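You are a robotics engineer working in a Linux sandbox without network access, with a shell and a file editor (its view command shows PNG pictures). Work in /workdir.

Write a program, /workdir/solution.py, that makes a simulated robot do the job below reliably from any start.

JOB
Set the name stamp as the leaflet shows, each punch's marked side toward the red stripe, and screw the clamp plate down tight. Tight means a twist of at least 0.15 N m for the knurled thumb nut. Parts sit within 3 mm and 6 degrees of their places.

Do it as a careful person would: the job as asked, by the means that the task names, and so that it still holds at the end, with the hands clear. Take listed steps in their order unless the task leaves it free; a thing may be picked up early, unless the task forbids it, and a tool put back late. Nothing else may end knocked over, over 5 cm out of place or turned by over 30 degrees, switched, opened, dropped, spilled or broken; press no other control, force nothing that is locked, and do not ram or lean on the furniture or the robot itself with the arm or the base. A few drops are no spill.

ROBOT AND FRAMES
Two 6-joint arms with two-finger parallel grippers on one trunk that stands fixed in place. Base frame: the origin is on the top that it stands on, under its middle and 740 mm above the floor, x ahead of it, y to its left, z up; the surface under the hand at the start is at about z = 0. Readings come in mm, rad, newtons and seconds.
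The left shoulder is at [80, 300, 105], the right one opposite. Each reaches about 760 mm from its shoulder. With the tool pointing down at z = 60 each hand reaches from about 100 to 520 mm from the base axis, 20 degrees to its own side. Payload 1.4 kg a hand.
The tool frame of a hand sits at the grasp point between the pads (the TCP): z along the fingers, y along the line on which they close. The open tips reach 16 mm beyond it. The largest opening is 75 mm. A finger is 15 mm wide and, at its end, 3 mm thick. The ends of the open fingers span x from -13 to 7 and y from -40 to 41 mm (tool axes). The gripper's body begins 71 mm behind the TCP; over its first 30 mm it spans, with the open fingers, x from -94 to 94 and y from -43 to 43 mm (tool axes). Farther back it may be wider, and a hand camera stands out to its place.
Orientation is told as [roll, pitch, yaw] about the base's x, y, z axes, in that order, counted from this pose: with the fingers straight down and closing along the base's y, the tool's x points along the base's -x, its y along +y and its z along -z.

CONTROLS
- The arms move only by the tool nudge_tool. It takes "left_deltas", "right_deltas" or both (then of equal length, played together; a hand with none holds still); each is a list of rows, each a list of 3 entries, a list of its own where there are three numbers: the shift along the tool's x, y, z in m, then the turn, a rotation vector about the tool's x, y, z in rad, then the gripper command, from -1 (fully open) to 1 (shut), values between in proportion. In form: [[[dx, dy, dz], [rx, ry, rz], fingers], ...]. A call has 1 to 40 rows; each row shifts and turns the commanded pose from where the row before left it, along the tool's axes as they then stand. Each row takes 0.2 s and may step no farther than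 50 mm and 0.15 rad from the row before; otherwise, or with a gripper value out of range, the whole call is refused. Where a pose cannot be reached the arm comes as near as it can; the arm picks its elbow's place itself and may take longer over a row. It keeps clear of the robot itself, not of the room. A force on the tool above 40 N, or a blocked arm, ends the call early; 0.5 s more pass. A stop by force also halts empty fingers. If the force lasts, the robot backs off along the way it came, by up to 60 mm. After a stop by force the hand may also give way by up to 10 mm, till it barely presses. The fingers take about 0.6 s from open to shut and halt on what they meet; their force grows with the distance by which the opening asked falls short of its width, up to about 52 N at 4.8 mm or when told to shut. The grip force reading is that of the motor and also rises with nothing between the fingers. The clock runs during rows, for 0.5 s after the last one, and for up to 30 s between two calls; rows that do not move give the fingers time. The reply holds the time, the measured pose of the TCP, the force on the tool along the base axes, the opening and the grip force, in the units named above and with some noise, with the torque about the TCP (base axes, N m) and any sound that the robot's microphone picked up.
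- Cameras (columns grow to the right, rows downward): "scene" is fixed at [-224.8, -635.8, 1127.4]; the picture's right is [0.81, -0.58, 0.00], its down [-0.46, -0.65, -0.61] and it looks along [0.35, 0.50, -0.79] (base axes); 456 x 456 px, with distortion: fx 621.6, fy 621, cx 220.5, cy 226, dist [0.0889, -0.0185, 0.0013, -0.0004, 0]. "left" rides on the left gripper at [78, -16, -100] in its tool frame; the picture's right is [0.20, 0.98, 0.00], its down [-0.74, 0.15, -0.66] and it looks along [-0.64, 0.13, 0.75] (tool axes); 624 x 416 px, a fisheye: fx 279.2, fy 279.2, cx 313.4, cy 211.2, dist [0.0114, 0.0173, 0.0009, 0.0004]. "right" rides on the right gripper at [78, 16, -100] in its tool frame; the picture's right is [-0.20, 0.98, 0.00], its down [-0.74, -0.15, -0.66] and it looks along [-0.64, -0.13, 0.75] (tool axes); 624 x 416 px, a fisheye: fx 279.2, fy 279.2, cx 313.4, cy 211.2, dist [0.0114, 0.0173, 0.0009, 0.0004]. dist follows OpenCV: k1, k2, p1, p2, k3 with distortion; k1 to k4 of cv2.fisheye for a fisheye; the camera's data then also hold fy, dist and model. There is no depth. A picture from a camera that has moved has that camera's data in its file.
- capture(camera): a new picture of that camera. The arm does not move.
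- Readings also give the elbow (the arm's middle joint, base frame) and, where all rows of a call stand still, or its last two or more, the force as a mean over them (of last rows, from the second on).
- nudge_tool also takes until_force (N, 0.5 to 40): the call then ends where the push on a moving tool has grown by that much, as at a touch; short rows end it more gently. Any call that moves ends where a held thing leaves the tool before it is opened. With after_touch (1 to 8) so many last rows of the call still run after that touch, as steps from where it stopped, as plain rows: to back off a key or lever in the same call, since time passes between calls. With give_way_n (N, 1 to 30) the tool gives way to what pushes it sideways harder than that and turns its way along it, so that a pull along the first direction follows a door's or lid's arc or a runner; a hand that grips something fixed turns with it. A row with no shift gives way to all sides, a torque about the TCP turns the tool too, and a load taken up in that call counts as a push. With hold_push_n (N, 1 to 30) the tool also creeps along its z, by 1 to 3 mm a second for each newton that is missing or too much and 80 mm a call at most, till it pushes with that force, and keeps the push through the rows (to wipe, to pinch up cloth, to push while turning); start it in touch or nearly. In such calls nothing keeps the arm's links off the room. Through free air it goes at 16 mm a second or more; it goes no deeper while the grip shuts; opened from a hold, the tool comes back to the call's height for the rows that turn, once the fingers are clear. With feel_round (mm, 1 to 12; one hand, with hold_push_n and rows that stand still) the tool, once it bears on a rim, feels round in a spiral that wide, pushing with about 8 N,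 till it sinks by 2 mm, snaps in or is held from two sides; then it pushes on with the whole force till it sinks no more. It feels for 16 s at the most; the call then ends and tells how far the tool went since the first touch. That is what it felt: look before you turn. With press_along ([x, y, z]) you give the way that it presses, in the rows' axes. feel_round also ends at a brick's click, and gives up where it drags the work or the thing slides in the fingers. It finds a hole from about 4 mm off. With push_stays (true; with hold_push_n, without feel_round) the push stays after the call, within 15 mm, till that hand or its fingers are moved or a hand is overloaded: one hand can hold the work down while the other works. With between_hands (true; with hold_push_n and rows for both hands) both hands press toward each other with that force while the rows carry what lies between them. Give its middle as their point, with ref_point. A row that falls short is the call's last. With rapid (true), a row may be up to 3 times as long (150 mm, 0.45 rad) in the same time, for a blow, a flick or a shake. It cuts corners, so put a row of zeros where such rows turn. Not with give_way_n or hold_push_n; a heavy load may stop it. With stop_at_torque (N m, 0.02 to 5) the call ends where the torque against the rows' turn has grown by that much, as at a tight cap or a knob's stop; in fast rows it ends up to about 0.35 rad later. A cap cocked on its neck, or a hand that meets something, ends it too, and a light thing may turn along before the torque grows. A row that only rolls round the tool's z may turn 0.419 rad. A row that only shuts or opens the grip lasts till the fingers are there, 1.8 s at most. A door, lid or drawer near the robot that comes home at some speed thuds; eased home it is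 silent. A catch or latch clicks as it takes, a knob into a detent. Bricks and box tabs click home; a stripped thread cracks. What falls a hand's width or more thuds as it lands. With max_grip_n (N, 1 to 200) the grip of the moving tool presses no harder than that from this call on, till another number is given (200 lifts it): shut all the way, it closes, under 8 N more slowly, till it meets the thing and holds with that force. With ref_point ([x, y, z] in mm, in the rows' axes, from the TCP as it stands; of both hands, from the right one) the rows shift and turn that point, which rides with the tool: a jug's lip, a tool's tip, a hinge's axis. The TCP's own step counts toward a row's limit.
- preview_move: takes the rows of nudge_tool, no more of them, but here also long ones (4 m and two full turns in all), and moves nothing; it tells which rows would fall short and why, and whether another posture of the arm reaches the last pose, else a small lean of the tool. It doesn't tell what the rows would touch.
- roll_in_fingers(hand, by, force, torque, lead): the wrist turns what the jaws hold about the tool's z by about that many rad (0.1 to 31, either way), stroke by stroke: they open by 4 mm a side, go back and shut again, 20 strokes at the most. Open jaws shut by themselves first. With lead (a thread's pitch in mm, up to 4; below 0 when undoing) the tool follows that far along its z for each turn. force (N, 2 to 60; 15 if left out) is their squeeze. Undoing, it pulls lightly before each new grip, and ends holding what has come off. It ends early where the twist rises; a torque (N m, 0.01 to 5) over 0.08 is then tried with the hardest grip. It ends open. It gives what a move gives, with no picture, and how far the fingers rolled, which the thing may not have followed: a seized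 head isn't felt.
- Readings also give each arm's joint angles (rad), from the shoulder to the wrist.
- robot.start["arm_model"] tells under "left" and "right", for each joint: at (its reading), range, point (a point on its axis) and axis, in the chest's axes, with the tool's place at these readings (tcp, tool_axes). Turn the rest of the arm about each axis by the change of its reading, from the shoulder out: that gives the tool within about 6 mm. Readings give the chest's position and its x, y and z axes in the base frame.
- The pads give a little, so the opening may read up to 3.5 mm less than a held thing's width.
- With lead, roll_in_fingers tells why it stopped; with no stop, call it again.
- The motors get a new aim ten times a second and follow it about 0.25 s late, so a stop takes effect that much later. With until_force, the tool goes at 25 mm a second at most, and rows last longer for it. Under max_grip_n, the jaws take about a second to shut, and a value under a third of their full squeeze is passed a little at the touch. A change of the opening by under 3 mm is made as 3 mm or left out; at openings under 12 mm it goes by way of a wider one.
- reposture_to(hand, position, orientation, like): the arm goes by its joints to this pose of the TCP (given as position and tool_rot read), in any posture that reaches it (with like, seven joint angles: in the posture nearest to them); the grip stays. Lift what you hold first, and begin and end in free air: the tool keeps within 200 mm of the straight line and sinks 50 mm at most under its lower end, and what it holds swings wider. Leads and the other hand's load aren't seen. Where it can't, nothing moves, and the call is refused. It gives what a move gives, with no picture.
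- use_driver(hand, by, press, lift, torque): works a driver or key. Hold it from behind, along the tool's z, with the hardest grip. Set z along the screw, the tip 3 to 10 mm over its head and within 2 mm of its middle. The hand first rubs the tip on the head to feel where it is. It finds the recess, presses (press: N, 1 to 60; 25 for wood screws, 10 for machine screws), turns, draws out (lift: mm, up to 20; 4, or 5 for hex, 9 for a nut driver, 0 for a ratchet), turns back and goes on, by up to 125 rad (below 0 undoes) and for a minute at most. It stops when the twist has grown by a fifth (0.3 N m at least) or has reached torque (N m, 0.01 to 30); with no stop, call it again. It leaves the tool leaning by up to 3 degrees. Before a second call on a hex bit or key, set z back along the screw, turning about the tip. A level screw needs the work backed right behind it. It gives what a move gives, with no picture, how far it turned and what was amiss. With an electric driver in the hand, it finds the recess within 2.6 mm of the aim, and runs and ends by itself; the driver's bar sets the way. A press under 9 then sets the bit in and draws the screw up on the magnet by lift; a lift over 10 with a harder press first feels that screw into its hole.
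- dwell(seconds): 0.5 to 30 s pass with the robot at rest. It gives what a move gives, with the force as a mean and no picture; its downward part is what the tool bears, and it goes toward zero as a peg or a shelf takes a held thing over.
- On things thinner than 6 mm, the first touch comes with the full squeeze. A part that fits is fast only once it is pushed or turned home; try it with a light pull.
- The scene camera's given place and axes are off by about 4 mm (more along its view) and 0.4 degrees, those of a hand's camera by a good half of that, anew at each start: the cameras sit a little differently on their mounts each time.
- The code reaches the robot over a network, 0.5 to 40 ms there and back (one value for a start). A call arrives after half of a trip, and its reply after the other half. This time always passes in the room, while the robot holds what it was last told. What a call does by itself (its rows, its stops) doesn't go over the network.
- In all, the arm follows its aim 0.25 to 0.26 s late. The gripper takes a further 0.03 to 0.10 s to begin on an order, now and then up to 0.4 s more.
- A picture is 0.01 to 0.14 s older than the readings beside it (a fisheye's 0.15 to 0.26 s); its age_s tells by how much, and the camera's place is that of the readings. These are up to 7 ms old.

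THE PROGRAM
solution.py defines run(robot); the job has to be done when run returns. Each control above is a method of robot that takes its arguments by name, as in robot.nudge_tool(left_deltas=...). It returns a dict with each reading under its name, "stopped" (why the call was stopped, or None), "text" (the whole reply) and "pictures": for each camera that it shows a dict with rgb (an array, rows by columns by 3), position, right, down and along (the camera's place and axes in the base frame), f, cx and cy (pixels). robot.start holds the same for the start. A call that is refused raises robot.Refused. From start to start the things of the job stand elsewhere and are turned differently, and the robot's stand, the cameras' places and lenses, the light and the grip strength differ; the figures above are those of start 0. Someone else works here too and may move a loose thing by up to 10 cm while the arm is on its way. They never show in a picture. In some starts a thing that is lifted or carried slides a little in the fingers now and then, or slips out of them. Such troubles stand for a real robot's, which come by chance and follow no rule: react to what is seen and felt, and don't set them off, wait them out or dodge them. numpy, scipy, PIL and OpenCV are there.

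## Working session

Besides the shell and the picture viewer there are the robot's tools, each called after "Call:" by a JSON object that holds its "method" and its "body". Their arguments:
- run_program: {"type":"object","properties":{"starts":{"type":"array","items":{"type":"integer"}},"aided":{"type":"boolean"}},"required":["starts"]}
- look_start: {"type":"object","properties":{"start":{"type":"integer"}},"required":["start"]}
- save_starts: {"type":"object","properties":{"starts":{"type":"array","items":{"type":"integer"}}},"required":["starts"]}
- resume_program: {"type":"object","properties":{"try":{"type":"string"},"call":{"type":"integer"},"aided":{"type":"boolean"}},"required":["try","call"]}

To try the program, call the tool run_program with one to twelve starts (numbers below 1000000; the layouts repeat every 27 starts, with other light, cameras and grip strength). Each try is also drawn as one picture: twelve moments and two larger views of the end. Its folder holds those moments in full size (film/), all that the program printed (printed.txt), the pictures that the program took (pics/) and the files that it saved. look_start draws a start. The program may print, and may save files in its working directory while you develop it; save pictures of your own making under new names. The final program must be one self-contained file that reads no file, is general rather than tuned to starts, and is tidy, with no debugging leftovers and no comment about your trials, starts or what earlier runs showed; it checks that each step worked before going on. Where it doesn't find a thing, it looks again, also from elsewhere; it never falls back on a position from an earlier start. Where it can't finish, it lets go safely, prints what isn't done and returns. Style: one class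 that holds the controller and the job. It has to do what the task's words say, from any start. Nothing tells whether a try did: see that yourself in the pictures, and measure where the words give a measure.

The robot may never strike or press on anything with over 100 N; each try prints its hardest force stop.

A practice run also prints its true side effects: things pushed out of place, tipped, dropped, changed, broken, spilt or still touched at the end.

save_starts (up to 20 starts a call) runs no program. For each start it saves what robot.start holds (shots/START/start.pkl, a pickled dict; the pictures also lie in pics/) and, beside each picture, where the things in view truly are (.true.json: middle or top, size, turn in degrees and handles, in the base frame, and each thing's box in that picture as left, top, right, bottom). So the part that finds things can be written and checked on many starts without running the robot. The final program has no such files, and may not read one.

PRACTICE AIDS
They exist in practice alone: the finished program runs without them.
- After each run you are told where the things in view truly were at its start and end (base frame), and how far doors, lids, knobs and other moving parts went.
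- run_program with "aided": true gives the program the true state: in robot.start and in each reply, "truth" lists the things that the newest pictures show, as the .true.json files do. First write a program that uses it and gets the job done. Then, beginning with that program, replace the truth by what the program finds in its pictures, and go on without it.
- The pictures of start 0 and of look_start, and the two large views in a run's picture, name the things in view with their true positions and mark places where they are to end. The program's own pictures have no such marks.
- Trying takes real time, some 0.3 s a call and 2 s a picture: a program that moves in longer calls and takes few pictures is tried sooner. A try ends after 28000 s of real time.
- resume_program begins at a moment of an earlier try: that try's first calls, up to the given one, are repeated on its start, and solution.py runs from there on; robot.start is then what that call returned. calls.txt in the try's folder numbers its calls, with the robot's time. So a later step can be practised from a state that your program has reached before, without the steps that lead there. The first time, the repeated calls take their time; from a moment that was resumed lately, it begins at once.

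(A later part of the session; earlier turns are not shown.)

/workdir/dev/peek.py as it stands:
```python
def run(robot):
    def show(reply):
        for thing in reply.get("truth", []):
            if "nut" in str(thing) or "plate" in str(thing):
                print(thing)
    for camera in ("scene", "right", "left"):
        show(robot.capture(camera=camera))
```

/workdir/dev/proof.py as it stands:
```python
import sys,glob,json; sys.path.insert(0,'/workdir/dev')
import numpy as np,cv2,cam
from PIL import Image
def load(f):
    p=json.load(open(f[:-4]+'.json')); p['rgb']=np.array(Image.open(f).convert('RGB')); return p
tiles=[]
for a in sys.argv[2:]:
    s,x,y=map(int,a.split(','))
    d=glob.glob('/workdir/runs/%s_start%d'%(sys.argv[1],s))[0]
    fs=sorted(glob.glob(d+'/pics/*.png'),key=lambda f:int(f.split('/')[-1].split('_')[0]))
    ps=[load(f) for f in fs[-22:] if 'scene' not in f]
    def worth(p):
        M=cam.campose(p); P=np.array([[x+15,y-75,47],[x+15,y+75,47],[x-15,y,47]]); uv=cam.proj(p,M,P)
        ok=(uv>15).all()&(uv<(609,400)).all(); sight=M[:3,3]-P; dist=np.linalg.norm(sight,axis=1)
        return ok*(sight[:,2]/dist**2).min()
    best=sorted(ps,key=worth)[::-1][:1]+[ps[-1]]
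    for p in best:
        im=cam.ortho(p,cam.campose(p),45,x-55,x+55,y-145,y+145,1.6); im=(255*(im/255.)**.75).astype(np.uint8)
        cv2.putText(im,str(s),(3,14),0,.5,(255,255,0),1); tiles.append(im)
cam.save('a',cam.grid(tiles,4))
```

Call:
{"method": "run_program", "body": {"starts": [230,231,232,233,234,235,236,237,238,239,240,255]}}

```text
start 230: the program ran to its end; ended at 2236 s after 1082 calls; force stops 0; side effects: none; picture: runs/048_start230/film.png
truly, at the start (base frame, mm): letter punch middle [102.0, -179.0, 8.0], turned 69.0 degrees; letter punch middle [375.0, 191.0, 25.0], turned 150.0 degrees; letter punch middle [93.0, 130.0, 8.0], turned -134.0 degrees; letter punch middle [376.0, 233.0, 25.0], turned -172.0 degrees; letter punch middle [169.0, -242.0, 25.0], turned -65.0 degrees; letter punch middle [391.0, 74.0, 25.0], turned -170.0 degrees; letter punch middle [361.0, -343.0, 25.0], turned 134.0 degrees; letter punch middle [269.0, 315.0, 25.0], turned 81.0 degrees; letter punch middle [265.0, 30.0, 25.0], turned 116.0 degrees; letter punch middle [105.0, 191.0, 8.0], turned 76.0 degrees; letter punch middle [418.0, 209.0, 25.0], turned 16.0 degrees; letter punch middle [101.0, -105.0, 8.0], turned -91.0 degrees; letter punch middle [427.0, -126.0, 25.0], turned 115.0 degrees; clamp plate middle [210.0, 0.0, 22.0], turned -90.0 degrees; knurled thumb nut middle [442.0, 140.0, 14.0], turned 154.0 degrees; knurled thumb nut middle [429.0, -200.0, 14.0], turned 86.0 degrees
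truly, at the end (base frame, mm): letter punch middle [340.0, -66.0, 31.0], turned -90.0 degrees; letter punch middle [340.0, -47.0, 31.0], turned -90.0 degrees; letter punch middle [340.0, -28.0, 31.0], turned -90.0 degrees; letter punch middle [310.0, -18.0, 31.0], turned -90.0 degrees; letter punch middle [310.0, 1.0, 31.0], turned -90.0 degrees; letter punch middle [310.0, 39.0, 31.0], turned -90.0 degrees; letter punch middle [340.0, 48.0, 31.0], turned -90.0 degrees; letter punch middle [340.0, 10.0, 31.0], turned -90.0 degrees; letter punch middle [310.0, -37.0, 31.0], turned -90.0 degrees; letter punch middle [340.0, -9.0, 31.0], turned -90.0 degrees; letter punch middle [340.0, 67.0, 31.0], turned -90.0 degrees; letter punch middle [340.0, 29.0, 31.0], turned -90.0 degrees; letter punch middle [310.0, 19.0, 31.0], turned -90.0 degrees; clamp plate middle [324.0, 1.0, 30.0], turned -90.0 degrees; knurled thumb nut middle [325.0, 112.0, 38.0], turned -20.0 degrees; knurled thumb nut middle [325.0, -112.0, 38.0], turned 103.0 degrees
Trouble with punch 1 of line 1: the punch is no longer where it was seen.
Trouble with punch 1 of line 1: the punch was missed by the fingers.
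Trouble with punch 1 of line 1: the punch was missed by the fingers.
Trouble with punch 1 of line 1: stopped in row 7 (left hand): the held thing left the tool; the commanded pose is now the measured one.
Trouble with punch 3 of line 2: the punch is no longer where it was seen.
Trouble with the clamp plate: the plate does not go over the punches and studs.

start 231: the program ran to its end; ended at 1256 s after 657 calls; force stops 0; side effects: none; picture: runs/048_start231/film.png
truly, at the start (base frame, mm): letter punch middle [226.0, -211.0, 25.0], turned -122.0 degrees; letter punch middle [497.0, 178.0, 25.0], turned 152.0 degrees; letter punch middle [186.0, 227.0, 25.0], turned 98.0 degrees; letter punch middle [478.0, 87.0, 25.0], turned 159.0 degrees; letter punch middle [237.0, -305.0, 25.0], turned -104.0 degrees; letter punch middle [301.0, 216.0, 25.0], turned -5.0 degrees; letter punch middle [388.0, -319.0, 25.0], turned 7.0 degrees; letter punch middle [394.0, 308.0, 25.0], turned -144.0 degrees; letter punch middle [317.0, 28.0, 25.0], turned 55.0 degrees; letter punch middle [210.0, 326.0, 25.0], turned 24.0 degrees; letter punch middle [462.0, 213.0, 25.0], turned 61.0 degrees; letter punch middle [162.0, -279.0, 8.0], turned 145.0 degrees; letter punch middle [498.0, -131.0, 25.0], turned -175.0 degrees; clamp plate middle [260.0, 50.0, 22.0], turned -90.0 degrees; knurled thumb nut middle [443.0, 21.0, 14.0], turned 66.0 degrees; knurled thumb nut middle [436.0, 123.0, 14.0], turned -11.0 degrees
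truly, at the end (base frame, mm): letter punch middle [390.0, -16.0, 31.0], turned -90.0 degrees; letter punch middle [390.0, 3.0, 31.0], turned -90.0 degrees; letter punch middle [390.0, 22.0, 31.0], turned -91.0 degrees; letter punch middle [390.0, 41.0, 31.0], turned -90.0 degrees; letter punch middle [360.0, 50.0, 31.0], turned -90.0 degrees; letter punch middle [391.0, 79.0, 31.0], turned -90.0 degrees; letter punch middle [391.0, 98.0, 31.0], turned -91.0 degrees; letter punch middle [391.0, 117.0, 31.0], turned -92.0 degrees; letter punch middle [360.0, 13.0, 31.0], turned -90.0 degrees; letter punch middle [361.0, 31.0, 31.0], turned -90.0 degrees; letter punch middle [391.0, 60.0, 31.0], turned -90.0 degrees; letter punch middle [361.0, 89.0, 31.0], turned -92.0 degrees; letter punch middle [361.0, 70.0, 31.0], turned -91.0 degrees; clamp plate middle [376.0, 51.0, 30.0], turned -91.0 degrees; knurled thumb nut middle [375.0, -61.0, 38.0], turned 138.0 degrees; knurled thumb nut middle [376.0, 163.0, 38.0], turned -13.0 degrees
Trouble with punch 5 of line 2: stopped in row 7 (right hand): the held thing left the tool; the commanded pose is now the measured one.

start 232: the program ran to its end; ended at 1179 s after 612 calls; force stops 0; side effects: none; picture: runs/048_start232/film.png
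truly, at the start (base frame, mm): letter punch middle [233.0, -216.0, 25.0], turned -122.0 degrees; letter punch middle [315.0, 195.0, 25.0], turned -152.0 degrees; letter punch middle [170.0, 299.0, 16.0], turned 118.0 degrees; letter punch middle [460.0, 190.0, 25.0], turned 32.0 degrees; letter punch middle [173.0, 99.0, 16.0], turned -89.0 degrees; letter punch middle [464.0, 86.0, 25.0], turned -1.0 degrees; letter punch middle [467.0, -282.0, 25.0], turned 167.0 degrees; letter punch middle [378.0, 293.0, 25.0], turned 145.0 degrees; letter punch middle [449.0, -32.0, 25.0], turned -14.0 degrees; letter punch middle [211.0, 337.0, 25.0], turned 96.0 degrees; letter punch middle [466.0, 121.0, 25.0], turned 114.0 degrees; letter punch middle [167.0, 61.0, 16.0], turned -4.0 degrees; letter punch middle [498.0, 20.0, 25.0], turned 71.0 degrees; clamp plate middle [260.0, 50.0, 22.0], turned -90.0 degrees; knurled thumb nut middle [421.0, 239.0, 14.0], turned 7.0 degrees; knurled thumb nut middle [489.0, -150.0, 14.0], turned -3.0 degrees
truly, at the end (base frame, mm): letter punch middle [390.0, -16.0, 31.0], turned -90.0 degrees; letter punch middle [390.0, 3.0, 31.0], turned -90.0 degrees; letter punch middle [390.0, 22.0, 31.0], turned -90.0 degrees; letter punch middle [390.0, 41.0, 31.0], turned -90.0 degrees; letter punch middle [390.0, 60.0, 31.0], turned -90.0 degrees; letter punch middle [390.0, 79.0, 31.0], turned -90.0 degrees; letter punch middle [390.0, 98.0, 31.0], turned -90.0 degrees; letter punch middle [390.0, 117.0, 31.0], turned -90.0 degrees; letter punch middle [360.0, 12.0, 31.0], turned -90.0 degrees; letter punch middle [360.0, 31.0, 31.0], turned -90.0 degrees; letter punch middle [360.0, 50.0, 31.0], turned -90.0 degrees; letter punch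 middle [360.0, 69.0, 31.0], turned -90.0 degrees; letter punch middle [360.0, 88.0, 31.0], turned -90.0 degrees; clamp plate middle [374.0, 51.0, 30.0], turned -90.0 degrees; knurled thumb nut middle [375.0, 162.0, 38.0], turned -174.0 degrees; knurled thumb nut middle [375.0, -62.0, 38.0], turned -153.0 degrees

start 233: the program ran to its end; ended at 1396 s after 765 calls; force stops 0; side effects: none; picture: runs/048_start233/film.png
truly, at the start (base frame, mm): letter punch middle [218.0, -415.0, 25.0], turned -34.0 degrees; letter punch middle [395.0, 89.0, 25.0], turned -147.0 degrees; letter punch middle [154.0, -55.0, 25.0], turned 23.0 degrees; letter punch middle [279.0, 103.0, 25.0], turned 2.0 degrees; letter punch middle [149.0, -311.0, 25.0], turned 69.0 degrees; letter punch middle [396.0, 49.0, 25.0], turned 64.0 degrees; letter punch middle [385.0, -303.0, 25.0], turned -122.0 degrees; letter punch middle [431.0, 246.0, 25.0], turned -51.0 degrees; letter punch middle [446.0, -243.0, 25.0], turned 80.0 degrees; letter punch middle [152.0, 213.0, 25.0], turned 65.0 degrees; letter punch middle [446.0, -91.0, 25.0], turned -31.0 degrees; letter punch middle [189.0, -361.0, 25.0], turned -51.0 degrees; letter punch middle [389.0, -189.0, 25.0], turned 124.0 degrees; clamp plate middle [210.0, -50.0, 22.0], turned -90.0 degrees; knurled thumb nut middle [459.0, 97.0, 12.0], turned 63.0 degrees; knurled thumb nut middle [371.0, -246.0, 14.0], turned 3.0 degrees
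truly, at the end (base frame, mm): letter punch middle [340.0, -117.0, 31.0], turned -90.0 degrees; letter punch middle [340.0, -98.0, 31.0], turned -90.0 degrees; letter punch middle [340.0, -78.0, 31.0], turned -90.0 degrees; letter punch middle [340.0, -60.0, 31.0], turned -90.0 degrees; letter punch middle [310.0, -50.0, 31.0], turned -90.0 degrees; letter punch middle [310.0, -31.0, 31.0], turned -90.0 degrees; letter punch middle [340.0, -2.0, 31.0], turned -90.0 degrees; letter punch middle [340.0, 17.0, 31.0], turned -90.0 degrees; letter punch middle [310.0, -88.0, 31.0], turned -90.0 degrees; letter punch middle [310.0, -69.0, 31.0], turned -90.0 degrees; letter punch middle [340.0, -41.0, 31.0], turned -90.0 degrees; letter punch middle [310.0, -12.0, 31.0], turned -90.0 degrees; letter punch middle [340.0, -22.0, 31.0], turned -90.0 degrees; clamp plate middle [325.0, -51.0, 30.0], turned -90.0 degrees; knurled thumb nut middle [325.0, -162.0, 38.0], turned 108.0 degrees; knurled thumb nut middle [325.0, 62.0, 38.0], turned 47.0 degrees
Trouble with punch 7 of line 1: stopped in row 7 (right hand): the held thing left the tool; the commanded pose is now the measured one.
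Trouble with punch 3 of line 2: the hand does not get down to the punch.
Trouble with punch 3 of line 2: there is no clear way for the hand.
Trouble with punch 3 of line 2: the hand does not get down to the punch.

start 234: the program ran to its end; ended at 1346 s after 689 calls; force stops 0; side effects: none; picture: runs/048_start234/film.png
truly, at the start (base frame, mm): letter punch middle [137.0, -28.0, 25.0], turned -22.0 degrees; letter punch middle [399.0, 230.0, 25.0], turned 77.0 degrees; letter punch middle [113.0, 15.0, 16.0], turned -3.0 degrees; letter punch middle [434.0, 149.0, 25.0], turned -32.0 degrees; letter punch middle [406.0, -11.0, 25.0], turned 77.0 degrees; letter punch middle [277.0, -348.0, 25.0], turned 169.0 degrees; letter punch middle [274.0, 366.0, 25.0], turned -114.0 degrees; letter punch middle [417.0, -86.0, 25.0], turned 49.0 degrees; letter punch middle [154.0, 252.0, 25.0], turned -76.0 degrees; letter punch middle [404.0, 192.0, 25.0], turned 115.0 degrees; letter punch middle [187.0, -155.0, 25.0], turned -20.0 degrees; letter punch middle [266.0, -143.0, 25.0], turned 45.0 degrees; clamp plate middle [210.0, 0.0, 22.0], turned -90.0 degrees; knurled thumb nut middle [313.0, 229.0, 14.0], turned -97.0 degrees; knurled thumb nut middle [459.0, 20.0, 12.0], turned 57.0 degrees; spare punch middle [276.0, -276.0, 25.0], turned -85.0 degrees
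truly, at the end (base frame, mm): letter punch middle [341.0, -66.0, 31.0], turned -90.0 degrees; letter punch middle [340.0, -47.0, 31.0], turned -90.0 degrees; letter punch middle [340.0, -28.0, 31.0], turned -90.0 degrees; letter punch middle [340.0, -9.0, 31.0], turned -90.0 degrees; letter punch middle [310.0, 0.0, 31.0], turned -90.0 degrees; letter punch middle [310.0, 38.0, 31.0], turned -90.0 degrees; letter punch middle [340.0, 48.0, 31.0], turned -90.0 degrees; letter punch middle [340.0, 10.0, 31.0], turned -90.0 degrees; letter punch middle [310.0, -38.0, 31.0], turned -90.0 degrees; letter punch middle [310.0, -19.0, 31.0], turned -90.0 degrees; letter punch middle [340.0, 67.0, 31.0], turned -90.0 degrees; letter punch middle [340.0, 29.0, 31.0], turned -90.0 degrees; letter punch middle [310.0, 20.0, 31.0], turned -90.0 degrees; clamp plate middle [325.0, 1.0, 30.0], turned -90.0 degrees; knurled thumb nut middle [325.0, 112.0, 38.0], turned -82.0 degrees; knurled thumb nut middle [325.0, -112.0, 38.0], turned -29.0 degrees

start 235: the program ran to its end; ended at 1288 s after 644 calls; force stops 0; side effects: none; picture: runs/048_start235/film.png
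truly, at the start (base frame, mm): letter punch middle [113.0, -165.0, 16.0], turned 71.0 degrees; letter punch middle [289.0, 57.0, 25.0], turned -92.0 degrees; letter punch middle [105.0, -63.0, 8.0], turned 92.0 degrees; letter punch middle [250.0, 86.0, 25.0], turned 3.0 degrees; letter punch middle [378.0, 54.0, 25.0], turned -38.0 degrees; letter punch middle [383.0, -373.0, 25.0], turned -14.0 degrees; letter punch middle [380.0, 142.0, 25.0], turned -67.0 degrees; letter punch middle [432.0, -122.0, 25.0], turned 139.0 degrees; letter punch middle [160.0, 226.0, 25.0], turned 168.0 degrees; letter punch middle [395.0, -36.0, 25.0], turned -105.0 degrees; letter punch middle [166.0, -382.0, 25.0], turned -87.0 degrees; letter punch middle [420.0, -81.0, 25.0], turned 136.0 degrees; clamp plate middle [210.0, -100.0, 22.0], turned -90.0 degrees; knurled thumb nut middle [435.0, 17.0, 14.0], turned 73.0 degrees; knurled thumb nut middle [447.0, -235.0, 14.0], turned 172.0 degrees; spare punch middle [276.0, -280.0, 25.0], turned -84.0 degrees
truly, at the end (base frame, mm): letter punch middle [340.0, -166.0, 31.0], turned -90.0 degrees; letter punch middle [340.0, -147.0, 31.0], turned -89.0 degrees; letter punch middle [340.0, -129.0, 31.0], turned -90.0 degrees; letter punch middle [340.0, -110.0, 31.0], turned -90.0 degrees; letter punch middle [310.0, -100.0, 31.0], turned -90.0 degrees; letter punch middle [310.0, -81.0, 31.0], turned -90.0 degrees; letter punch middle [340.0, -53.0, 31.0], turned -90.0 degrees; letter punch middle [340.0, -34.0, 31.0], turned -90.0 degrees; letter punch middle [310.0, -138.0, 31.0], turned -90.0 degrees; letter punch middle [310.0, -119.0, 31.0], turned -90.0 degrees; letter punch middle [340.0, -91.0, 31.0], turned -90.0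 degrees; letter punch middle [310.0, -62.0, 31.0], turned -91.0 degrees; letter punch middle [340.0, -72.0, 31.0], turned -90.0 degrees; clamp plate middle [324.0, -100.0, 30.0], turned -90.0 degrees; knurled thumb nut middle [325.0, -212.0, 38.0], turned 177.0 degrees; knurled thumb nut middle [325.0, 12.0, 38.0], turned 40.0 degrees

start 236: the program ran to its end; ended at 1301 s after 670 calls; force stops 0; side effects: none; picture: runs/048_start236/film.png
truly, at the start (base frame, mm): letter punch middle [232.0, -313.0, 25.0], turned -91.0 degrees; letter punch middle [498.0, 151.0, 25.0], turned 175.0 degrees; letter punch middle [165.0, 268.0, 16.0], turned 28.0 degrees; letter punch middle [342.0, 257.0, 25.0], turned 91.0 degrees; letter punch middle [155.0, 74.0, 8.0], turned 4.0 degrees; letter punch middle [312.0, 192.0, 25.0], turned 110.0 degrees; letter punch middle [494.0, -253.0, 25.0], turned -168.0 degrees; letter punch middle [438.0, 288.0, 25.0], turned 12.0 degrees; letter punch middle [485.0, -177.0, 25.0], turned -137.0 degrees; letter punch middle [161.0, 140.0, 16.0], turned 93.0 degrees; letter punch middle [436.0, 146.0, 25.0], turned 84.0 degrees; letter punch middle [144.0, -205.0, 8.0], turned -80.0 degrees; letter punch middle [441.0, -62.0, 25.0], turned -117.0 degrees; clamp plate middle [260.0, 50.0, 22.0], turned -90.0 degrees; knurled thumb nut middle [498.0, 215.0, 14.0], turned -138.0 degrees; knurled thumb nut middle [450.0, 79.0, 14.0], turned 10.0 degrees
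truly, at the end (base frame, mm): letter punch middle [390.0, -16.0, 31.0], turned -90.0 degrees; letter punch middle [390.0, 3.0, 31.0], turned -91.0 degrees; letter punch middle [390.0, 22.0, 31.0], turned -90.0 degrees; letter punch middle [390.0, 41.0, 31.0], turned -91.0 degrees; letter punch middle [360.0, 50.0, 31.0], turned -90.0 degrees; letter punch middle [360.0, 69.0, 31.0], turned -90.0 degrees; letter punch middle [390.0, 98.0, 31.0], turned -91.0 degrees; letter punch middle [390.0, 60.0, 31.0], turned -91.0 degrees; letter punch middle [360.0, 12.0, 31.0], turned -90.0 degrees; letter punch middle [360.0, 31.0, 31.0], turned -90.0 degrees; letter punch middle [390.0, 117.0, 31.0], turned -90.0 degrees; letter punch middle [360.0, 88.0, 31.0], turned -90.0 degrees; letter punch middle [390.0, 79.0, 31.0], turned -91.0 degrees; clamp plate middle [375.0, 51.0, 30.0], turned -90.0 degrees; knurled thumb nut middle [375.0, 162.0, 38.0], turned -153.0 degrees; knurled thumb nut middle [375.0, -62.0, 38.0], turned 35.0 degrees

start 237: the program ran to its end; ended at 1187 s after 613 calls; force stops 0; side effects: none; picture: runs/048_start237/film.png
truly, at the start (base frame, mm): letter punch middle [233.0, -359.0, 25.0], turned -111.0 degrees; letter punch middle [491.0, 9.0, 25.0], turned -67.0 degrees; letter punch middle [220.0, 296.0, 25.0], turned -122.0 degrees; letter punch middle [407.0, 108.0, 25.0], turned -68.0 degrees; letter punch middle [207.0, -13.0, 25.0], turned 88.0 degrees; letter punch middle [462.0, 54.0, 25.0], turned 178.0 degrees; letter punch middle [439.0, -338.0, 25.0], turned 162.0 degrees; letter punch middle [419.0, 249.0, 25.0], turned -87.0 degrees; letter punch middle [312.0, -172.0, 25.0], turned 112.0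 degrees; letter punch middle [270.0, 315.0, 25.0], turned -70.0 degrees; letter punch middle [504.0, 85.0, 25.0], turned -52.0 degrees; letter punch middle [204.0, -261.0, 25.0], turned -34.0 degrees; letter punch middle [440.0, -124.0, 25.0], turned -23.0 degrees; clamp plate middle [260.0, -50.0, 22.0], turned -90.0 degrees; knurled thumb nut middle [467.0, -52.0, 14.0], turned -76.0 degrees; knurled thumb nut middle [476.0, -207.0, 14.0], turned -160.0 degrees
truly, at the end (base frame, mm): letter punch middle [390.0, -117.0, 31.0], turned -90.0 degrees; letter punch middle [390.0, -98.0, 31.0], turned -90.0 degrees; letter punch middle [390.0, -79.0, 31.0], turned -90.0 degrees; letter punch middle [390.0, -60.0, 31.0], turned -90.0 degrees; letter punch middle [360.0, -50.0, 31.0], turned -91.0 degrees; letter punch middle [390.0, -22.0, 31.0], turned -90.0 degrees; letter punch middle [391.0, -3.0, 31.0], turned -90.0 degrees; letter punch middle [391.0, 16.0, 31.0], turned -90.0 degrees; letter punch middle [360.0, -88.0, 31.0], turned -90.0 degrees; letter punch middle [360.0, -69.0, 31.0], turned -91.0 degrees; letter punch middle [390.0, -41.0, 31.0], turned -91.0 degrees; letter punch middle [360.0, -31.0, 31.0], turned -91.0 degrees; letter punch middle [361.0, -12.0, 31.0], turned -91.0 degrees; clamp plate middle [375.0, -51.0, 30.0], turned -90.0 degrees; knurled thumb nut middle [375.0, -162.0, 38.0], turned 39.0 degrees; knurled thumb nut middle [376.0, 62.0, 38.0], turned -106.0 degrees

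start 238: the program ran to its end; ended at 1144 s after 592 calls; force stops 0; side effects: none; picture: runs/048_start238/film.png
truly, at the start (base frame, mm): letter punch middle [291.0, -217.0, 25.0], turned 117.0 degrees; letter punch middle [504.0, 355.0, 25.0], turned -72.0 degrees; letter punch middle [200.0, 243.0, 25.0], turned -22.0 degrees; letter punch middle [462.0, 306.0, 25.0], turned -74.0 degrees; letter punch middle [208.0, 167.0, 25.0], turned -104.0 degrees; letter punch middle [495.0, 116.0, 25.0], turned 0.0 degrees; letter punch middle [471.0, -97.0, 25.0], turned 66.0 degrees; letter punch middle [479.0, 432.0, 25.0], turned -169.0 degrees; letter punch middle [441.0, 91.0, 25.0], turned -51.0 degrees; letter punch middle [148.0, 467.0, 8.0], turned 161.0 degrees; letter punch middle [316.0, 285.0, 25.0], turned 91.0 degrees; letter punch middle [175.0, -69.0, 16.0], turned 90.0 degrees; letter punch middle [311.0, 164.0, 25.0], turned -148.0 degrees; clamp plate middle [260.0, 150.0, 22.0], turned -90.0 degrees; knurled thumb nut middle [467.0, 207.0, 14.0], turned -129.0 degrees; knurled thumb nut middle [423.0, -31.0, 14.0], turned 4.0 degrees
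truly, at the end (base frame, mm): letter punch middle [389.0, 84.0, 31.0], turned -90.0 degrees; letter punch middle [389.0, 102.0, 31.0], turned -89.0 degrees; letter punch middle [390.0, 121.0, 31.0], turned -90.0 degrees; letter punch middle [390.0, 141.0, 31.0], turned -90.0 degrees; letter punch middle [359.0, 150.0, 31.0], turned -90.0 degrees; letter punch middle [359.0, 188.0, 31.0], turned -90.0 degrees; letter punch middle [389.0, 198.0, 31.0], turned -90.0 degrees; letter punch middle [389.0, 217.0, 31.0], turned -90.0 degrees; letter punch middle [359.0, 112.0, 31.0], turned -90.0 degrees; letter punch middle [359.0, 131.0, 31.0], turned -90.0 degrees; letter punch middle [389.0, 160.0, 31.0], turned -90.0 degrees; letter punch middle [359.0, 169.0, 31.0], turned -89.0 degrees; letter punch middle [389.0, 178.0, 31.0], turned -89.0 degrees; clamp plate middle [374.0, 151.0, 30.0], turned -90.0 degrees; knurled thumb nut middle [374.0, 262.0, 38.0], turned -132.0 degrees; knurled thumb nut middle [375.0, 38.0, 38.0], turned 94.0 degrees

start 239: the program ran to its end; ended at 1131 s after 594 calls; force stops 0; side effects: none; picture: runs/048_start239/film.png
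truly, at the start (base frame, mm): letter punch middle [224.0, -215.0, 25.0], turned 169.0 degrees; letter punch middle [365.0, 162.0, 25.0], turned -126.0 degrees; letter punch middle [162.0, -51.0, 16.0], turned -67.0 degrees; letter punch middle [501.0, 39.0, 25.0], turned -59.0 degrees; letter punch middle [205.0, -373.0, 25.0], turned 57.0 degrees; letter punch middle [438.0, -98.0, 25.0], turned -3.0 degrees; letter punch middle [436.0, -308.0, 25.0], turned 47.0 degrees; letter punch middle [408.0, 204.0, 25.0], turned -127.0 degrees; letter punch middle [502.0, -278.0, 25.0], turned 38.0 degrees; letter punch middle [264.0, 262.0, 25.0], turned 87.0 degrees; letter punch middle [314.0, -37.0, 25.0], turned 74.0 degrees; letter punch middle [285.0, -358.0, 25.0], turned -40.0 degrees; letter punch middle [427.0, -183.0, 25.0], turned 179.0 degrees; clamp plate middle [260.0, -50.0, 22.0], turned -90.0 degrees; knurled thumb nut middle [466.0, 178.0, 14.0], turned 41.0 degrees; knurled thumb nut middle [477.0, -160.0, 14.0], turned -153.0 degrees
truly, at the end (base frame, mm): letter punch middle [390.0, -117.0, 31.0], turned -91.0 degrees; letter punch middle [390.0, -97.0, 31.0], turned -90.0 degrees; letter punch middle [390.0, -79.0, 31.0], turned -90.0 degrees; letter punch middle [390.0, -60.0, 31.0], turned -90.0 degrees; letter punch middle [390.0, -41.0, 31.0], turned -91.0 degrees; letter punch middle [360.0, -12.0, 31.0], turned -90.0 degrees; letter punch middle [390.0, -3.0, 31.0], turned -90.0 degrees; letter punch middle [390.0, 16.0, 31.0], turned -90.0 degrees; letter punch middle [360.0, -88.0, 31.0], turned -90.0 degrees; letter punch middle [360.0, -69.0, 31.0], turned -90.0 degrees; letter punch middle [360.0, -50.0, 31.0], turned -89.0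 degrees; letter punch middle [360.0, -31.0, 31.0], turned -90.0 degrees; letter punch middle [390.0, -22.0, 31.0], turned -90.0 degrees; clamp plate middle [374.0, -51.0, 30.0], turned -90.0 degrees; knurled thumb nut middle [375.0, 62.0, 38.0], turned 17.0 degrees; knurled thumb nut middle [374.0, -162.0, 38.0], turned 51.0 degrees

start 240: the program ran to its end; ended at 1078 s after 564 calls; force stops 0; side effects: none; picture: runs/048_start240/film.png
truly, at the start (base frame, mm): letter punch middle [188.0, -350.0, 25.0], turned -82.0 degrees; letter punch middle [437.0, 72.0, 25.0], turned 104.0 degrees; letter punch middle [225.0, 271.0, 25.0], turned -82.0 degrees; letter punch middle [483.0, 175.0, 25.0], turned 67.0 degrees; letter punch middle [189.0, -61.0, 25.0], turned -147.0 degrees; letter punch middle [434.0, -72.0, 25.0], turned -109.0 degrees; letter punch middle [418.0, -338.0, 25.0], turned 140.0 degrees; letter punch middle [354.0, 241.0, 25.0], turned 72.0 degrees; letter punch middle [445.0, -151.0, 25.0], turned -28.0 degrees; letter punch middle [169.0, 65.0, 16.0], turned -29.0 degrees; letter punch middle [315.0, -48.0, 25.0], turned -33.0 degrees; letter punch middle [170.0, -208.0, 16.0], turned 30.0 degrees; letter punch middle [315.0, -81.0, 25.0], turned -100.0 degrees; clamp plate middle [260.0, -50.0, 22.0], turned -90.0 degrees; knurled thumb nut middle [325.0, 132.0, 14.0], turned 88.0 degrees; knurled thumb nut middle [400.0, -220.0, 14.0], turned 49.0 degrees
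truly, at the end (base frame, mm): letter punch middle [389.0, -116.0, 31.0], turned -91.0 degrees; letter punch middle [389.0, -98.0, 31.0], turned -90.0 degrees; letter punch middle [389.0, -79.0, 31.0], turned -91.0 degrees; letter punch middle [359.0, -69.0, 31.0], turned -91.0 degrees; letter punch middle [390.0, -40.0, 31.0], turned -91.0 degrees; letter punch middle [360.0, -31.0, 31.0], turned -91.0 degrees; letter punch middle [390.0, -3.0, 31.0], turned -91.0 degrees; letter punch middle [360.0, -50.0, 31.0], turned -90.0 degrees; letter punch middle [359.0, -88.0, 31.0], turned -91.0 degrees; letter punch middle [390.0, -60.0, 31.0], turned -91.0 degrees; letter punch middle [390.0, 16.0, 31.0], turned -90.0 degrees; letter punch middle [360.0, -12.0, 31.0], turned -90.0 degrees; letter punch middle [390.0, -22.0, 31.0], turned -90.0 degrees; clamp plate middle [374.0, -50.0, 30.0], turned -90.0 degrees; knurled thumb nut middle [376.0, 62.0, 38.0], turned 97.0 degrees; knurled thumb nut middle [374.0, -162.0, 38.0], turned 41.0 degrees

start 255: the program ran to its end; ended at 1058 s after 554 calls; force stops 0; side effects: none; picture: runs/048_start255/film.png
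truly, at the start (base frame, mm): letter punch middle [143.0, -161.0, 25.0], turned -23.0 degrees; letter punch middle [261.0, 16.0, 25.0], turned -29.0 degrees; letter punch middle [115.0, 24.0, 16.0], turned -31.0 degrees; letter punch middle [390.0, 270.0, 25.0], turned 34.0 degrees; letter punch middle [385.0, -5.0, 25.0], turned 28.0 degrees; letter punch middle [350.0, -292.0, 25.0], turned 14.0 degrees; letter punch middle [443.0, 285.0, 25.0], turned 137.0 degrees; letter punch middle [314.0, -164.0, 25.0], turned 7.0 degrees; letter punch middle [149.0, 92.0, 25.0], turned -126.0 degrees; letter punch middle [435.0, 158.0, 25.0], turned 90.0 degrees; letter punch middle [232.0, -285.0, 25.0], turned 32.0 degrees; letter punch middle [398.0, 70.0, 25.0], turned -30.0 degrees; clamp plate middle [210.0, 50.0, 22.0], turned -90.0 degrees; knurled thumb nut middle [402.0, 219.0, 14.0], turned -79.0 degrees; knurled thumb nut middle [426.0, -23.0, 14.0], turned 173.0 degrees; spare punch middle [276.0, -226.0, 25.0], turned -85.0 degrees
truly, at the end (base frame, mm): letter punch middle [340.0, 21.0, 31.0], turned -90.0 degrees; letter punch middle [310.0, 31.0, 31.0], turned -90.0 degrees; letter punch middle [340.0, 60.0, 31.0], turned -90.0 degrees; letter punch middle [310.0, 69.0, 31.0], turned -90.0 degrees; letter punch middle [340.0, 98.0, 31.0], turned -90.0 degrees; letter punch middle [310.0, 50.0, 31.0], turned -90.0 degrees; letter punch middle [310.0, 12.0, 31.0], turned -90.0 degrees; letter punch middle [340.0, 41.0, 31.0], turned -90.0 degrees; letter punch middle [340.0, 117.0, 31.0], turned -90.0 degrees; letter punch middle [310.0, 88.0, 31.0], turned -90.0 degrees; letter punch middle [340.0, 79.0, 31.0], turned -90.0 degrees; clamp plate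 middle [324.0, 51.0, 30.0], turned -90.0 degrees; knurled thumb nut middle [325.0, 162.0, 38.0], turned -101.0 degrees; spare punch middle [276.0, -226.0, 25.0], turned -85.0 degrees; spare punch middle [276.0, -178.0, 25.0], turned -93.0 degrees; stamp holder middle [325.0, 50.0, 26.0], turned -90.0 degrees
```

```bash
cd /workdir && python3 dev/proof.py 048 230,325,0 231,375,50 232,375,50 233,325,-50 234,325,0 235,325,-100 236,375,50 237,375,-50 238,375,150 239,375,-50 240,375,-50 255,325,50; tail -2 runs/048_start255/calls.txt;  tail -2 runs/044_start228/calls.txt; ls runs/048_start230/pics/*.png | sed 's/.*\///' | sort -n | tail -75 | tr '\n' ' '
```

```text
553 1056.3 s reposture_to
554 1057.7 s nudge_tool
794 1518.0 s reposture_to
795 1519.5 s nudge_tool
577_right.png 584_right.png 590_right.png 605_left.png 611_left.png 624_right.png 633_right.png 647_right.png 655_right.png 666_left.png 677_left.png 693_left.png 701_left.png 708_left.png 714_left.png 726_left.png 732_left.png 740_right.png 749_right.png 762_left.png 764_left.png 766_left.png 768_left.png 771_right.png 773_right.png 781_right.png 789_right.png 802_right.png 808_right.png 818_right.png 825_right.png 836_right.png 838_right.png 843_left.png 851_left.png 854_left.png 864_left.png 866_left.png 869_left.png 874_left.png 876_left.png 879_left.png 885_left.png 887_left.png 890_left.png 898_left.png 900_left.png 903_left.png 912_left.png 914_left.png 918_left.png 924_left.png 926_left.png 928_left.png 930_left.png 932_left.png 934_left.png 936_left.png 938_left.png 940_left.png 943_left.png 945_left.png 947_left.png 950_left.png 957_left.png 959_left.png 971_left.png 973_left.png 976_left.png 979_left.png 985_left.png 994_left.png 1071_right.png 1078_right.png 1090_right.png 
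```

View /workdir/v/a.png

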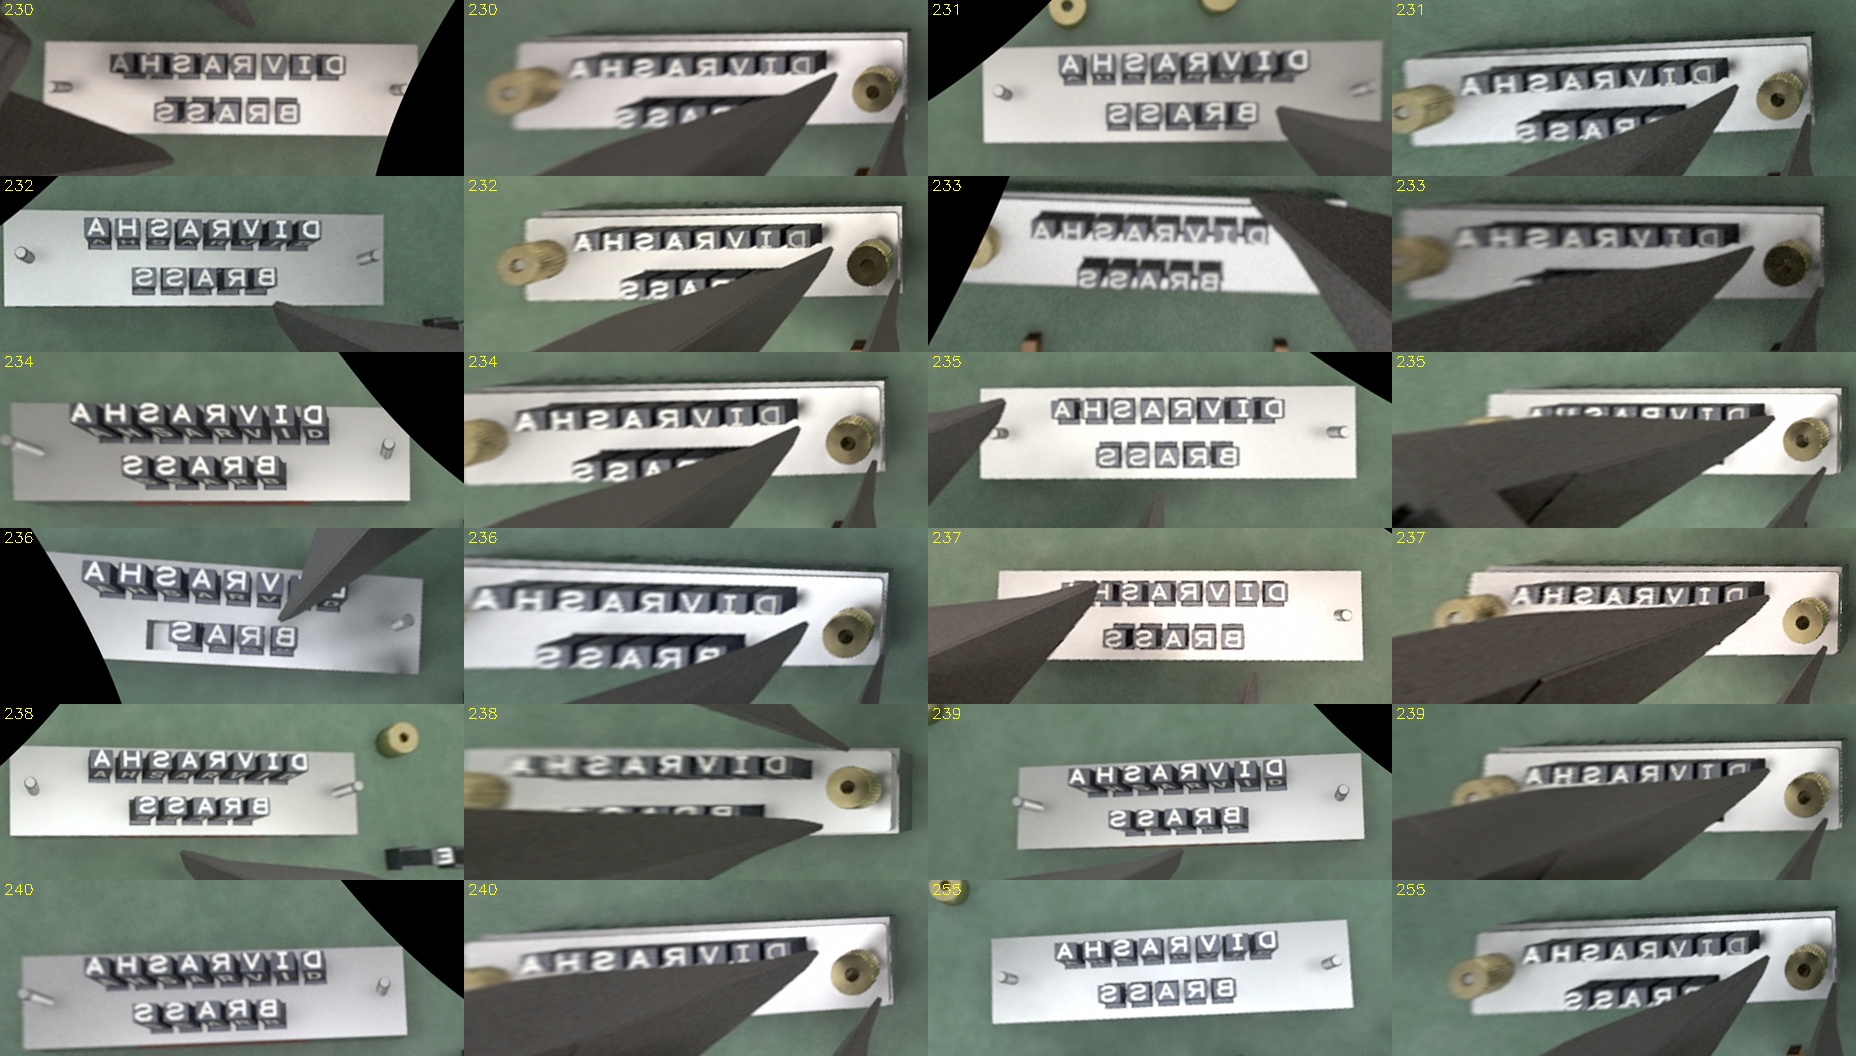

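```bash
cd /workdir && cp dev/peek.py solution.py && sed -i 's/if "nut" in str(thing) or "plate" in str(thing):/if "nut" in str(thing) or "letter" in str(thing) and thing["centre"][1] < 15:/' solution.py && python3 - <<'EOF'
import cv2,numpy as np
d='runs/048_start230/pics/'
names=['854_left','864_left','866_left','869_left','874_left','876_left','885_left','898_left','912_left','959_left','971_left','976_left']
t=[]
for n in names:
    im=cv2.imread(d+n+'.png'); im=cv2.resize(im,None,fx=.75,fy=.75,interpolation=cv2.INTER_AREA)
    cv2.putText(im,n,(4,18),0,.6,(0,255,255),2); t.append(im)
cv2.imwrite('v/b.png',np.vstack([np.hstack(t[i:i+4]) for i in range(0,12,4)]))
EOF
```

```text
(no output)
```

Call:
{"method": "resume_program", "body": {"try": "048_start255", "call": 554, "aided": true}}

```text
start 255: the program ran to its end; ended at 1058 s after 3 calls; force stops 0; side effects: none; picture: runs/049_start255/film.png
truly, at the start (base frame, mm): letter punch middle [143.0, -161.0, 25.0], turned -23.0 degrees; letter punch middle [261.0, 16.0, 25.0], turned -29.0 degrees; letter punch middle [115.0, 24.0, 16.0], turned -31.0 degrees; letter punch middle [390.0, 270.0, 25.0], turned 34.0 degrees; letter punch middle [385.0, -5.0, 25.0], turned 28.0 degrees; letter punch middle [350.0, -292.0, 25.0], turned 14.0 degrees; letter punch middle [443.0, 285.0, 25.0], turned 137.0 degrees; letter punch middle [314.0, -164.0, 25.0], turned 7.0 degrees; letter punch middle [149.0, 92.0, 25.0], turned -126.0 degrees; letter punch middle [435.0, 158.0, 25.0], turned 90.0 degrees; letter punch middle [232.0, -285.0, 25.0], turned 32.0 degrees; letter punch middle [398.0, 70.0, 25.0], turned -30.0 degrees; clamp plate middle [210.0, 50.0, 22.0], turned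 -90.0 degrees; knurled thumb nut middle [402.0, 219.0, 14.0], turned -79.0 degrees; knurled thumb nut middle [426.0, -23.0, 14.0], turned 173.0 degrees; spare punch middle [276.0, -226.0, 25.0], turned -85.0 degrees
truly, at the end (base frame, mm): letter punch middle [310.0, 69.0, 31.0], turned -90.0 degrees; letter punch middle [340.0, 98.0, 31.0], turned -90.0 degrees; letter punch middle [310.0, 50.0, 31.0], turned -90.0 degrees; letter punch middle [340.0, 117.0, 31.0], turned -90.0 degrees; letter punch middle [310.0, 88.0, 31.0], turned -90.0 degrees; letter punch middle [340.0, 79.0, 31.0], turned -90.0 degrees; clamp plate middle [324.0, 51.0, 30.0], turned -90.0 degrees; knurled thumb nut middle [325.0, 162.0, 38.0], turned -101.0 degrees; spare punch middle [276.0, -226.0, 25.0], turned -85.0 degrees; spare punch middle [276.0, -178.0, 25.0], turned -93.0 degrees; stamp holder middle [325.0, 50.0, 26.0], turned -90.0 degrees; green felt board middle [295.0, 50.0, 10.0], turned -90.0 degrees; green trinket case middle [170.0, 710.0, 9.0], turned -96.0 degrees; brass paperweight middle [70.0, 675.0, 9.0], turned 100.0 degrees; name stamp leaflet middle [596.0, 67.0, 133.0], turned -90.0 degrees
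{'name': 'letter punch', 'centre': [310.0, 12.0, 31.0], 'size': [15.0, 18.0, 31.0], 'yaw': -90.0, 'tilt': 0, 'foot_top_z': [15.0, 46.0]}
{'name': 'knurled thumb nut', 'centre': [325.0, 162.0, 38.0], 'size': [26.0, 26.0, 10.0], 'yaw': -101.0, 'tilt': 0, 'foot_top_z': [33.0, 43.0]}
{'name': 'knurled thumb nut', 'centre': [325.0, -62.0, 38.0], 'size': [26.0, 26.0, 10.0], 'yaw': 154.0, 'tilt': 0, 'foot_top_z': [33.0, 43.0]}
{'name': 'knurled thumb nut', 'centre': [325.0, 162.0, 38.0], 'size': [26.0, 26.0, 10.0], 'yaw': -101.0, 'tilt': 0, 'foot_top_z': [33.0, 43.0]}
{'name': 'knurled thumb nut', 'centre': [325.0, -62.0, 38.0], 'size': [26.0, 26.0, 10.0], 'yaw': 154.0, 'tilt': 0, 'foot_top_z': [33.0, 43.0]}
{'name': 'knurled thumb nut', 'centre': [325.0, 162.0, 38.0], 'size': [26.0, 26.0, 10.0], 'yaw': -101.0, 'tilt': 0, 'foot_top_z': [33.0, 43.0]}
```

Call:
{"method": "resume_program", "body": {"try": "044_start228", "call": 795, "aided": true}}

```text
start 228: the program ran to its end; ended at 1520 s after 3 calls; force stops 0; side effects: none; picture: runs/050_start228/film.png
truly, at the start (base frame, mm): letter punch middle [143.0, -161.0, 25.0], turned -23.0 degrees; letter punch middle [261.0, 16.0, 25.0], turned -29.0 degrees; letter punch middle [115.0, 24.0, 16.0], turned -31.0 degrees; letter punch middle [390.0, 270.0, 25.0], turned 34.0 degrees; letter punch middle [152.0, -198.0, 25.0], turned -75.0 degrees; letter punch middle [385.0, -5.0, 25.0], turned 28.0 degrees; letter punch middle [350.0, -292.0, 25.0], turned 14.0 degrees; letter punch middle [443.0, 285.0, 25.0], turned 137.0 degrees; letter punch middle [314.0, -164.0, 25.0], turned 7.0 degrees; letter punch middle [149.0, 92.0, 25.0], turned -126.0 degrees; letter punch middle [435.0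, 158.0, 25.0], turned 90.0 degrees; letter punch middle [232.0, -285.0, 25.0], turned 32.0 degrees; letter punch middle [398.0, 70.0, 25.0], turned -30.0 degrees; clamp plate middle [210.0, 50.0, 22.0], turned -90.0 degrees; knurled thumb nut middle [402.0, 219.0, 14.0], turned -79.0 degrees; knurled thumb nut middle [426.0, -23.0, 14.0], turned 173.0 degrees
truly, at the end (base frame, mm): letter punch middle [340.0, 60.0, 31.0], turned -91.0 degrees; letter punch middle [310.0, 69.0, 31.0], turned -90.0 degrees; letter punch middle [340.0, 98.0, 31.0], turned -90.0 degrees; letter punch middle [310.0, 50.0, 31.0], turned -90.0 degrees; letter punch middle [340.0, 41.0, 31.0], turned -90.0 degrees; letter punch middle [340.0, 117.0, 31.0], turned -90.0 degrees; letter punch middle [310.0, 88.0, 31.0], turned -90.0 degrees; letter punch middle [340.0, 79.0, 31.0], turned -90.0 degrees; clamp plate middle [325.0, 50.0, 30.0], turned -90.0 degrees; knurled thumb nut middle [325.0, 162.0, 38.0], turned -103.0 degrees; spare punch middle [276.0, -226.0, 25.0], turned -85.0 degrees; spare punch middle [276.0, -178.0, 25.0], turned -93.0 degrees; stamp holder middle [325.0, 50.0, 26.0], turned -90.0 degrees; green felt board middle [295.0, 50.0, 10.0], turned -90.0 degrees; green trinket case middle [170.0, 710.0, 9.0], turned -96.0 degrees; brass paperweight middle [70.0, 675.0, 9.0], turned 100.0 degrees
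{'name': 'letter punch', 'centre': [310.0, 13.0, 31.0], 'size': [15.0, 18.0, 31.0], 'yaw': -90.0, 'tilt': 0, 'foot_top_z': [15.0, 46.0]}
{'name': 'knurled thumb nut', 'centre': [325.0, 162.0, 38.0], 'size': [26.0, 26.0, 10.0], 'yaw': -103.0, 'tilt': 0, 'foot_top_z': [33.0, 43.0]}
{'name': 'knurled thumb nut', 'centre': [325.0, -62.0, 38.0], 'size': [26.0, 26.0, 10.0], 'yaw': 12.0, 'tilt': 0, 'foot_top_z': [33.0, 43.0]}
{'name': 'knurled thumb nut', 'centre': [325.0, 162.0, 38.0], 'size': [26.0, 26.0, 10.0], 'yaw': -103.0, 'tilt': 0, 'foot_top_z': [33.0, 43.0]}
{'name': 'knurled thumb nut', 'centre': [325.0, -62.0, 38.0], 'size': [26.0, 26.0, 10.0], 'yaw': 12.0, 'tilt': 0, 'foot_top_z': [33.0, 43.0]}
{'name': 'knurled thumb nut', 'centre': [325.0, 162.0, 38.0], 'size': [26.0, 26.0, 10.0], 'yaw': -103.0, 'tilt': 0, 'foot_top_z': [33.0, 43.0]}
```

```bash
cd /workdir && cp dev/final_048.py solution.py && cmp solution.py runs/048_start255/solution.py && echo "final restored, identical to the tested file"
```

```text
final restored, identical to the tested file
```

View /workdir/v/b.png

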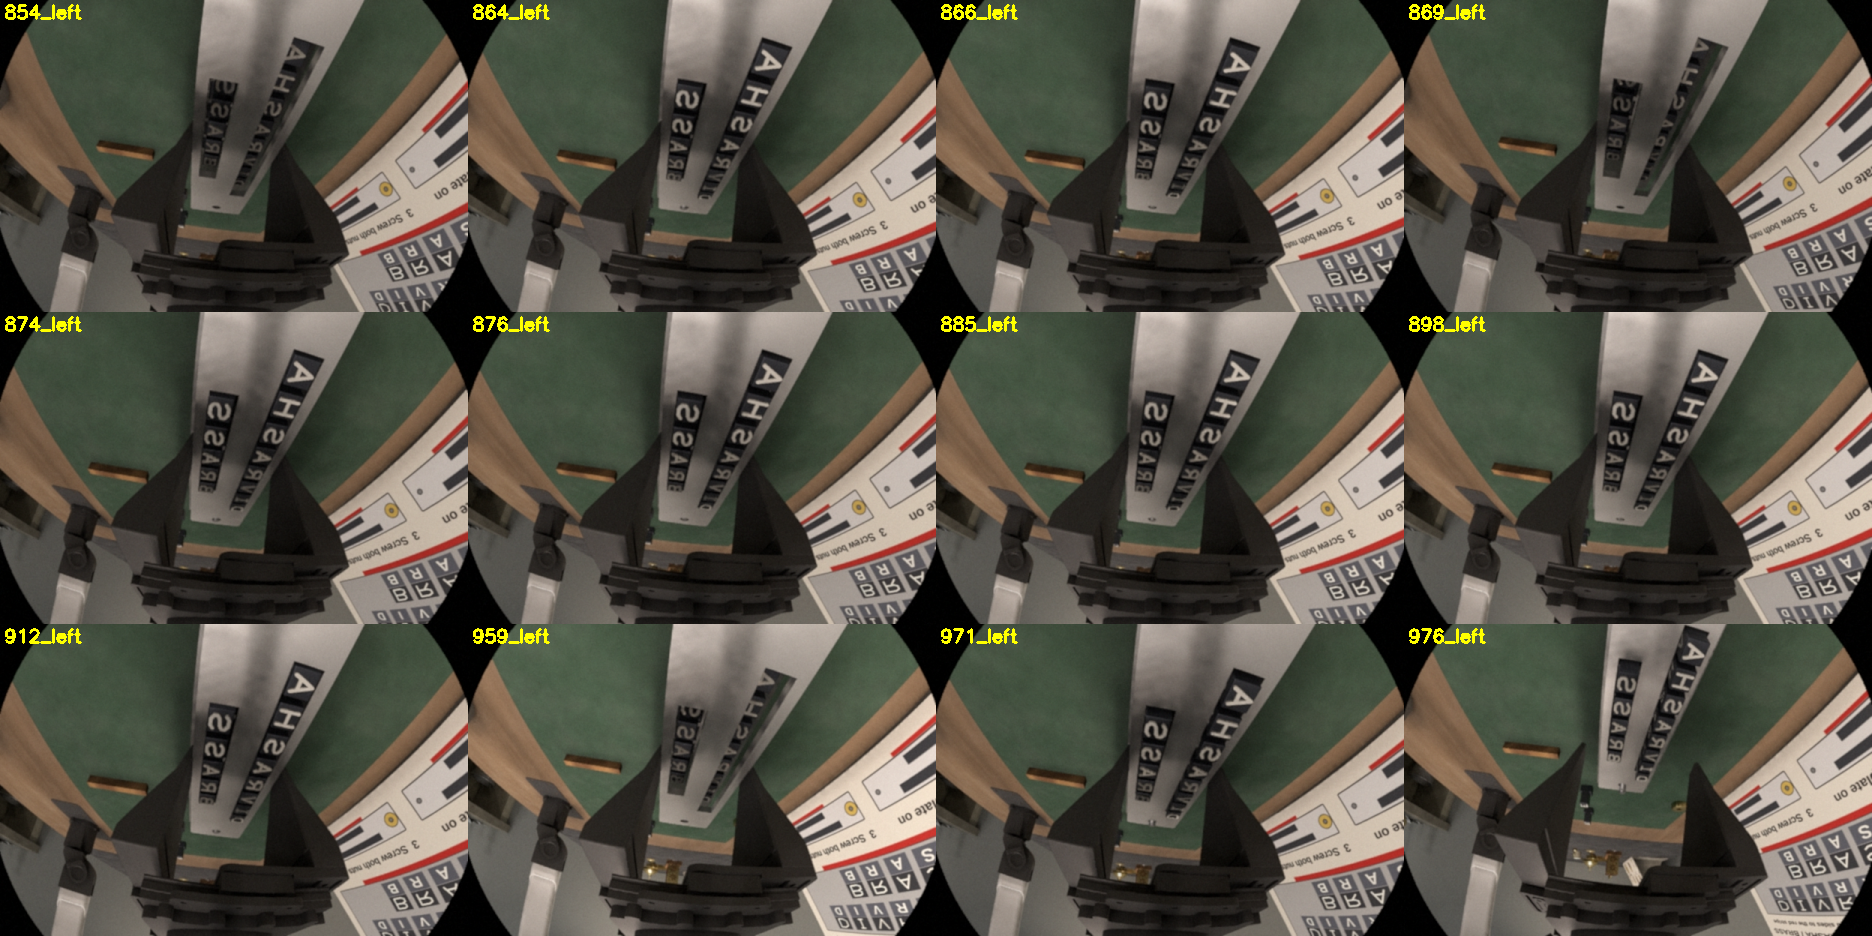

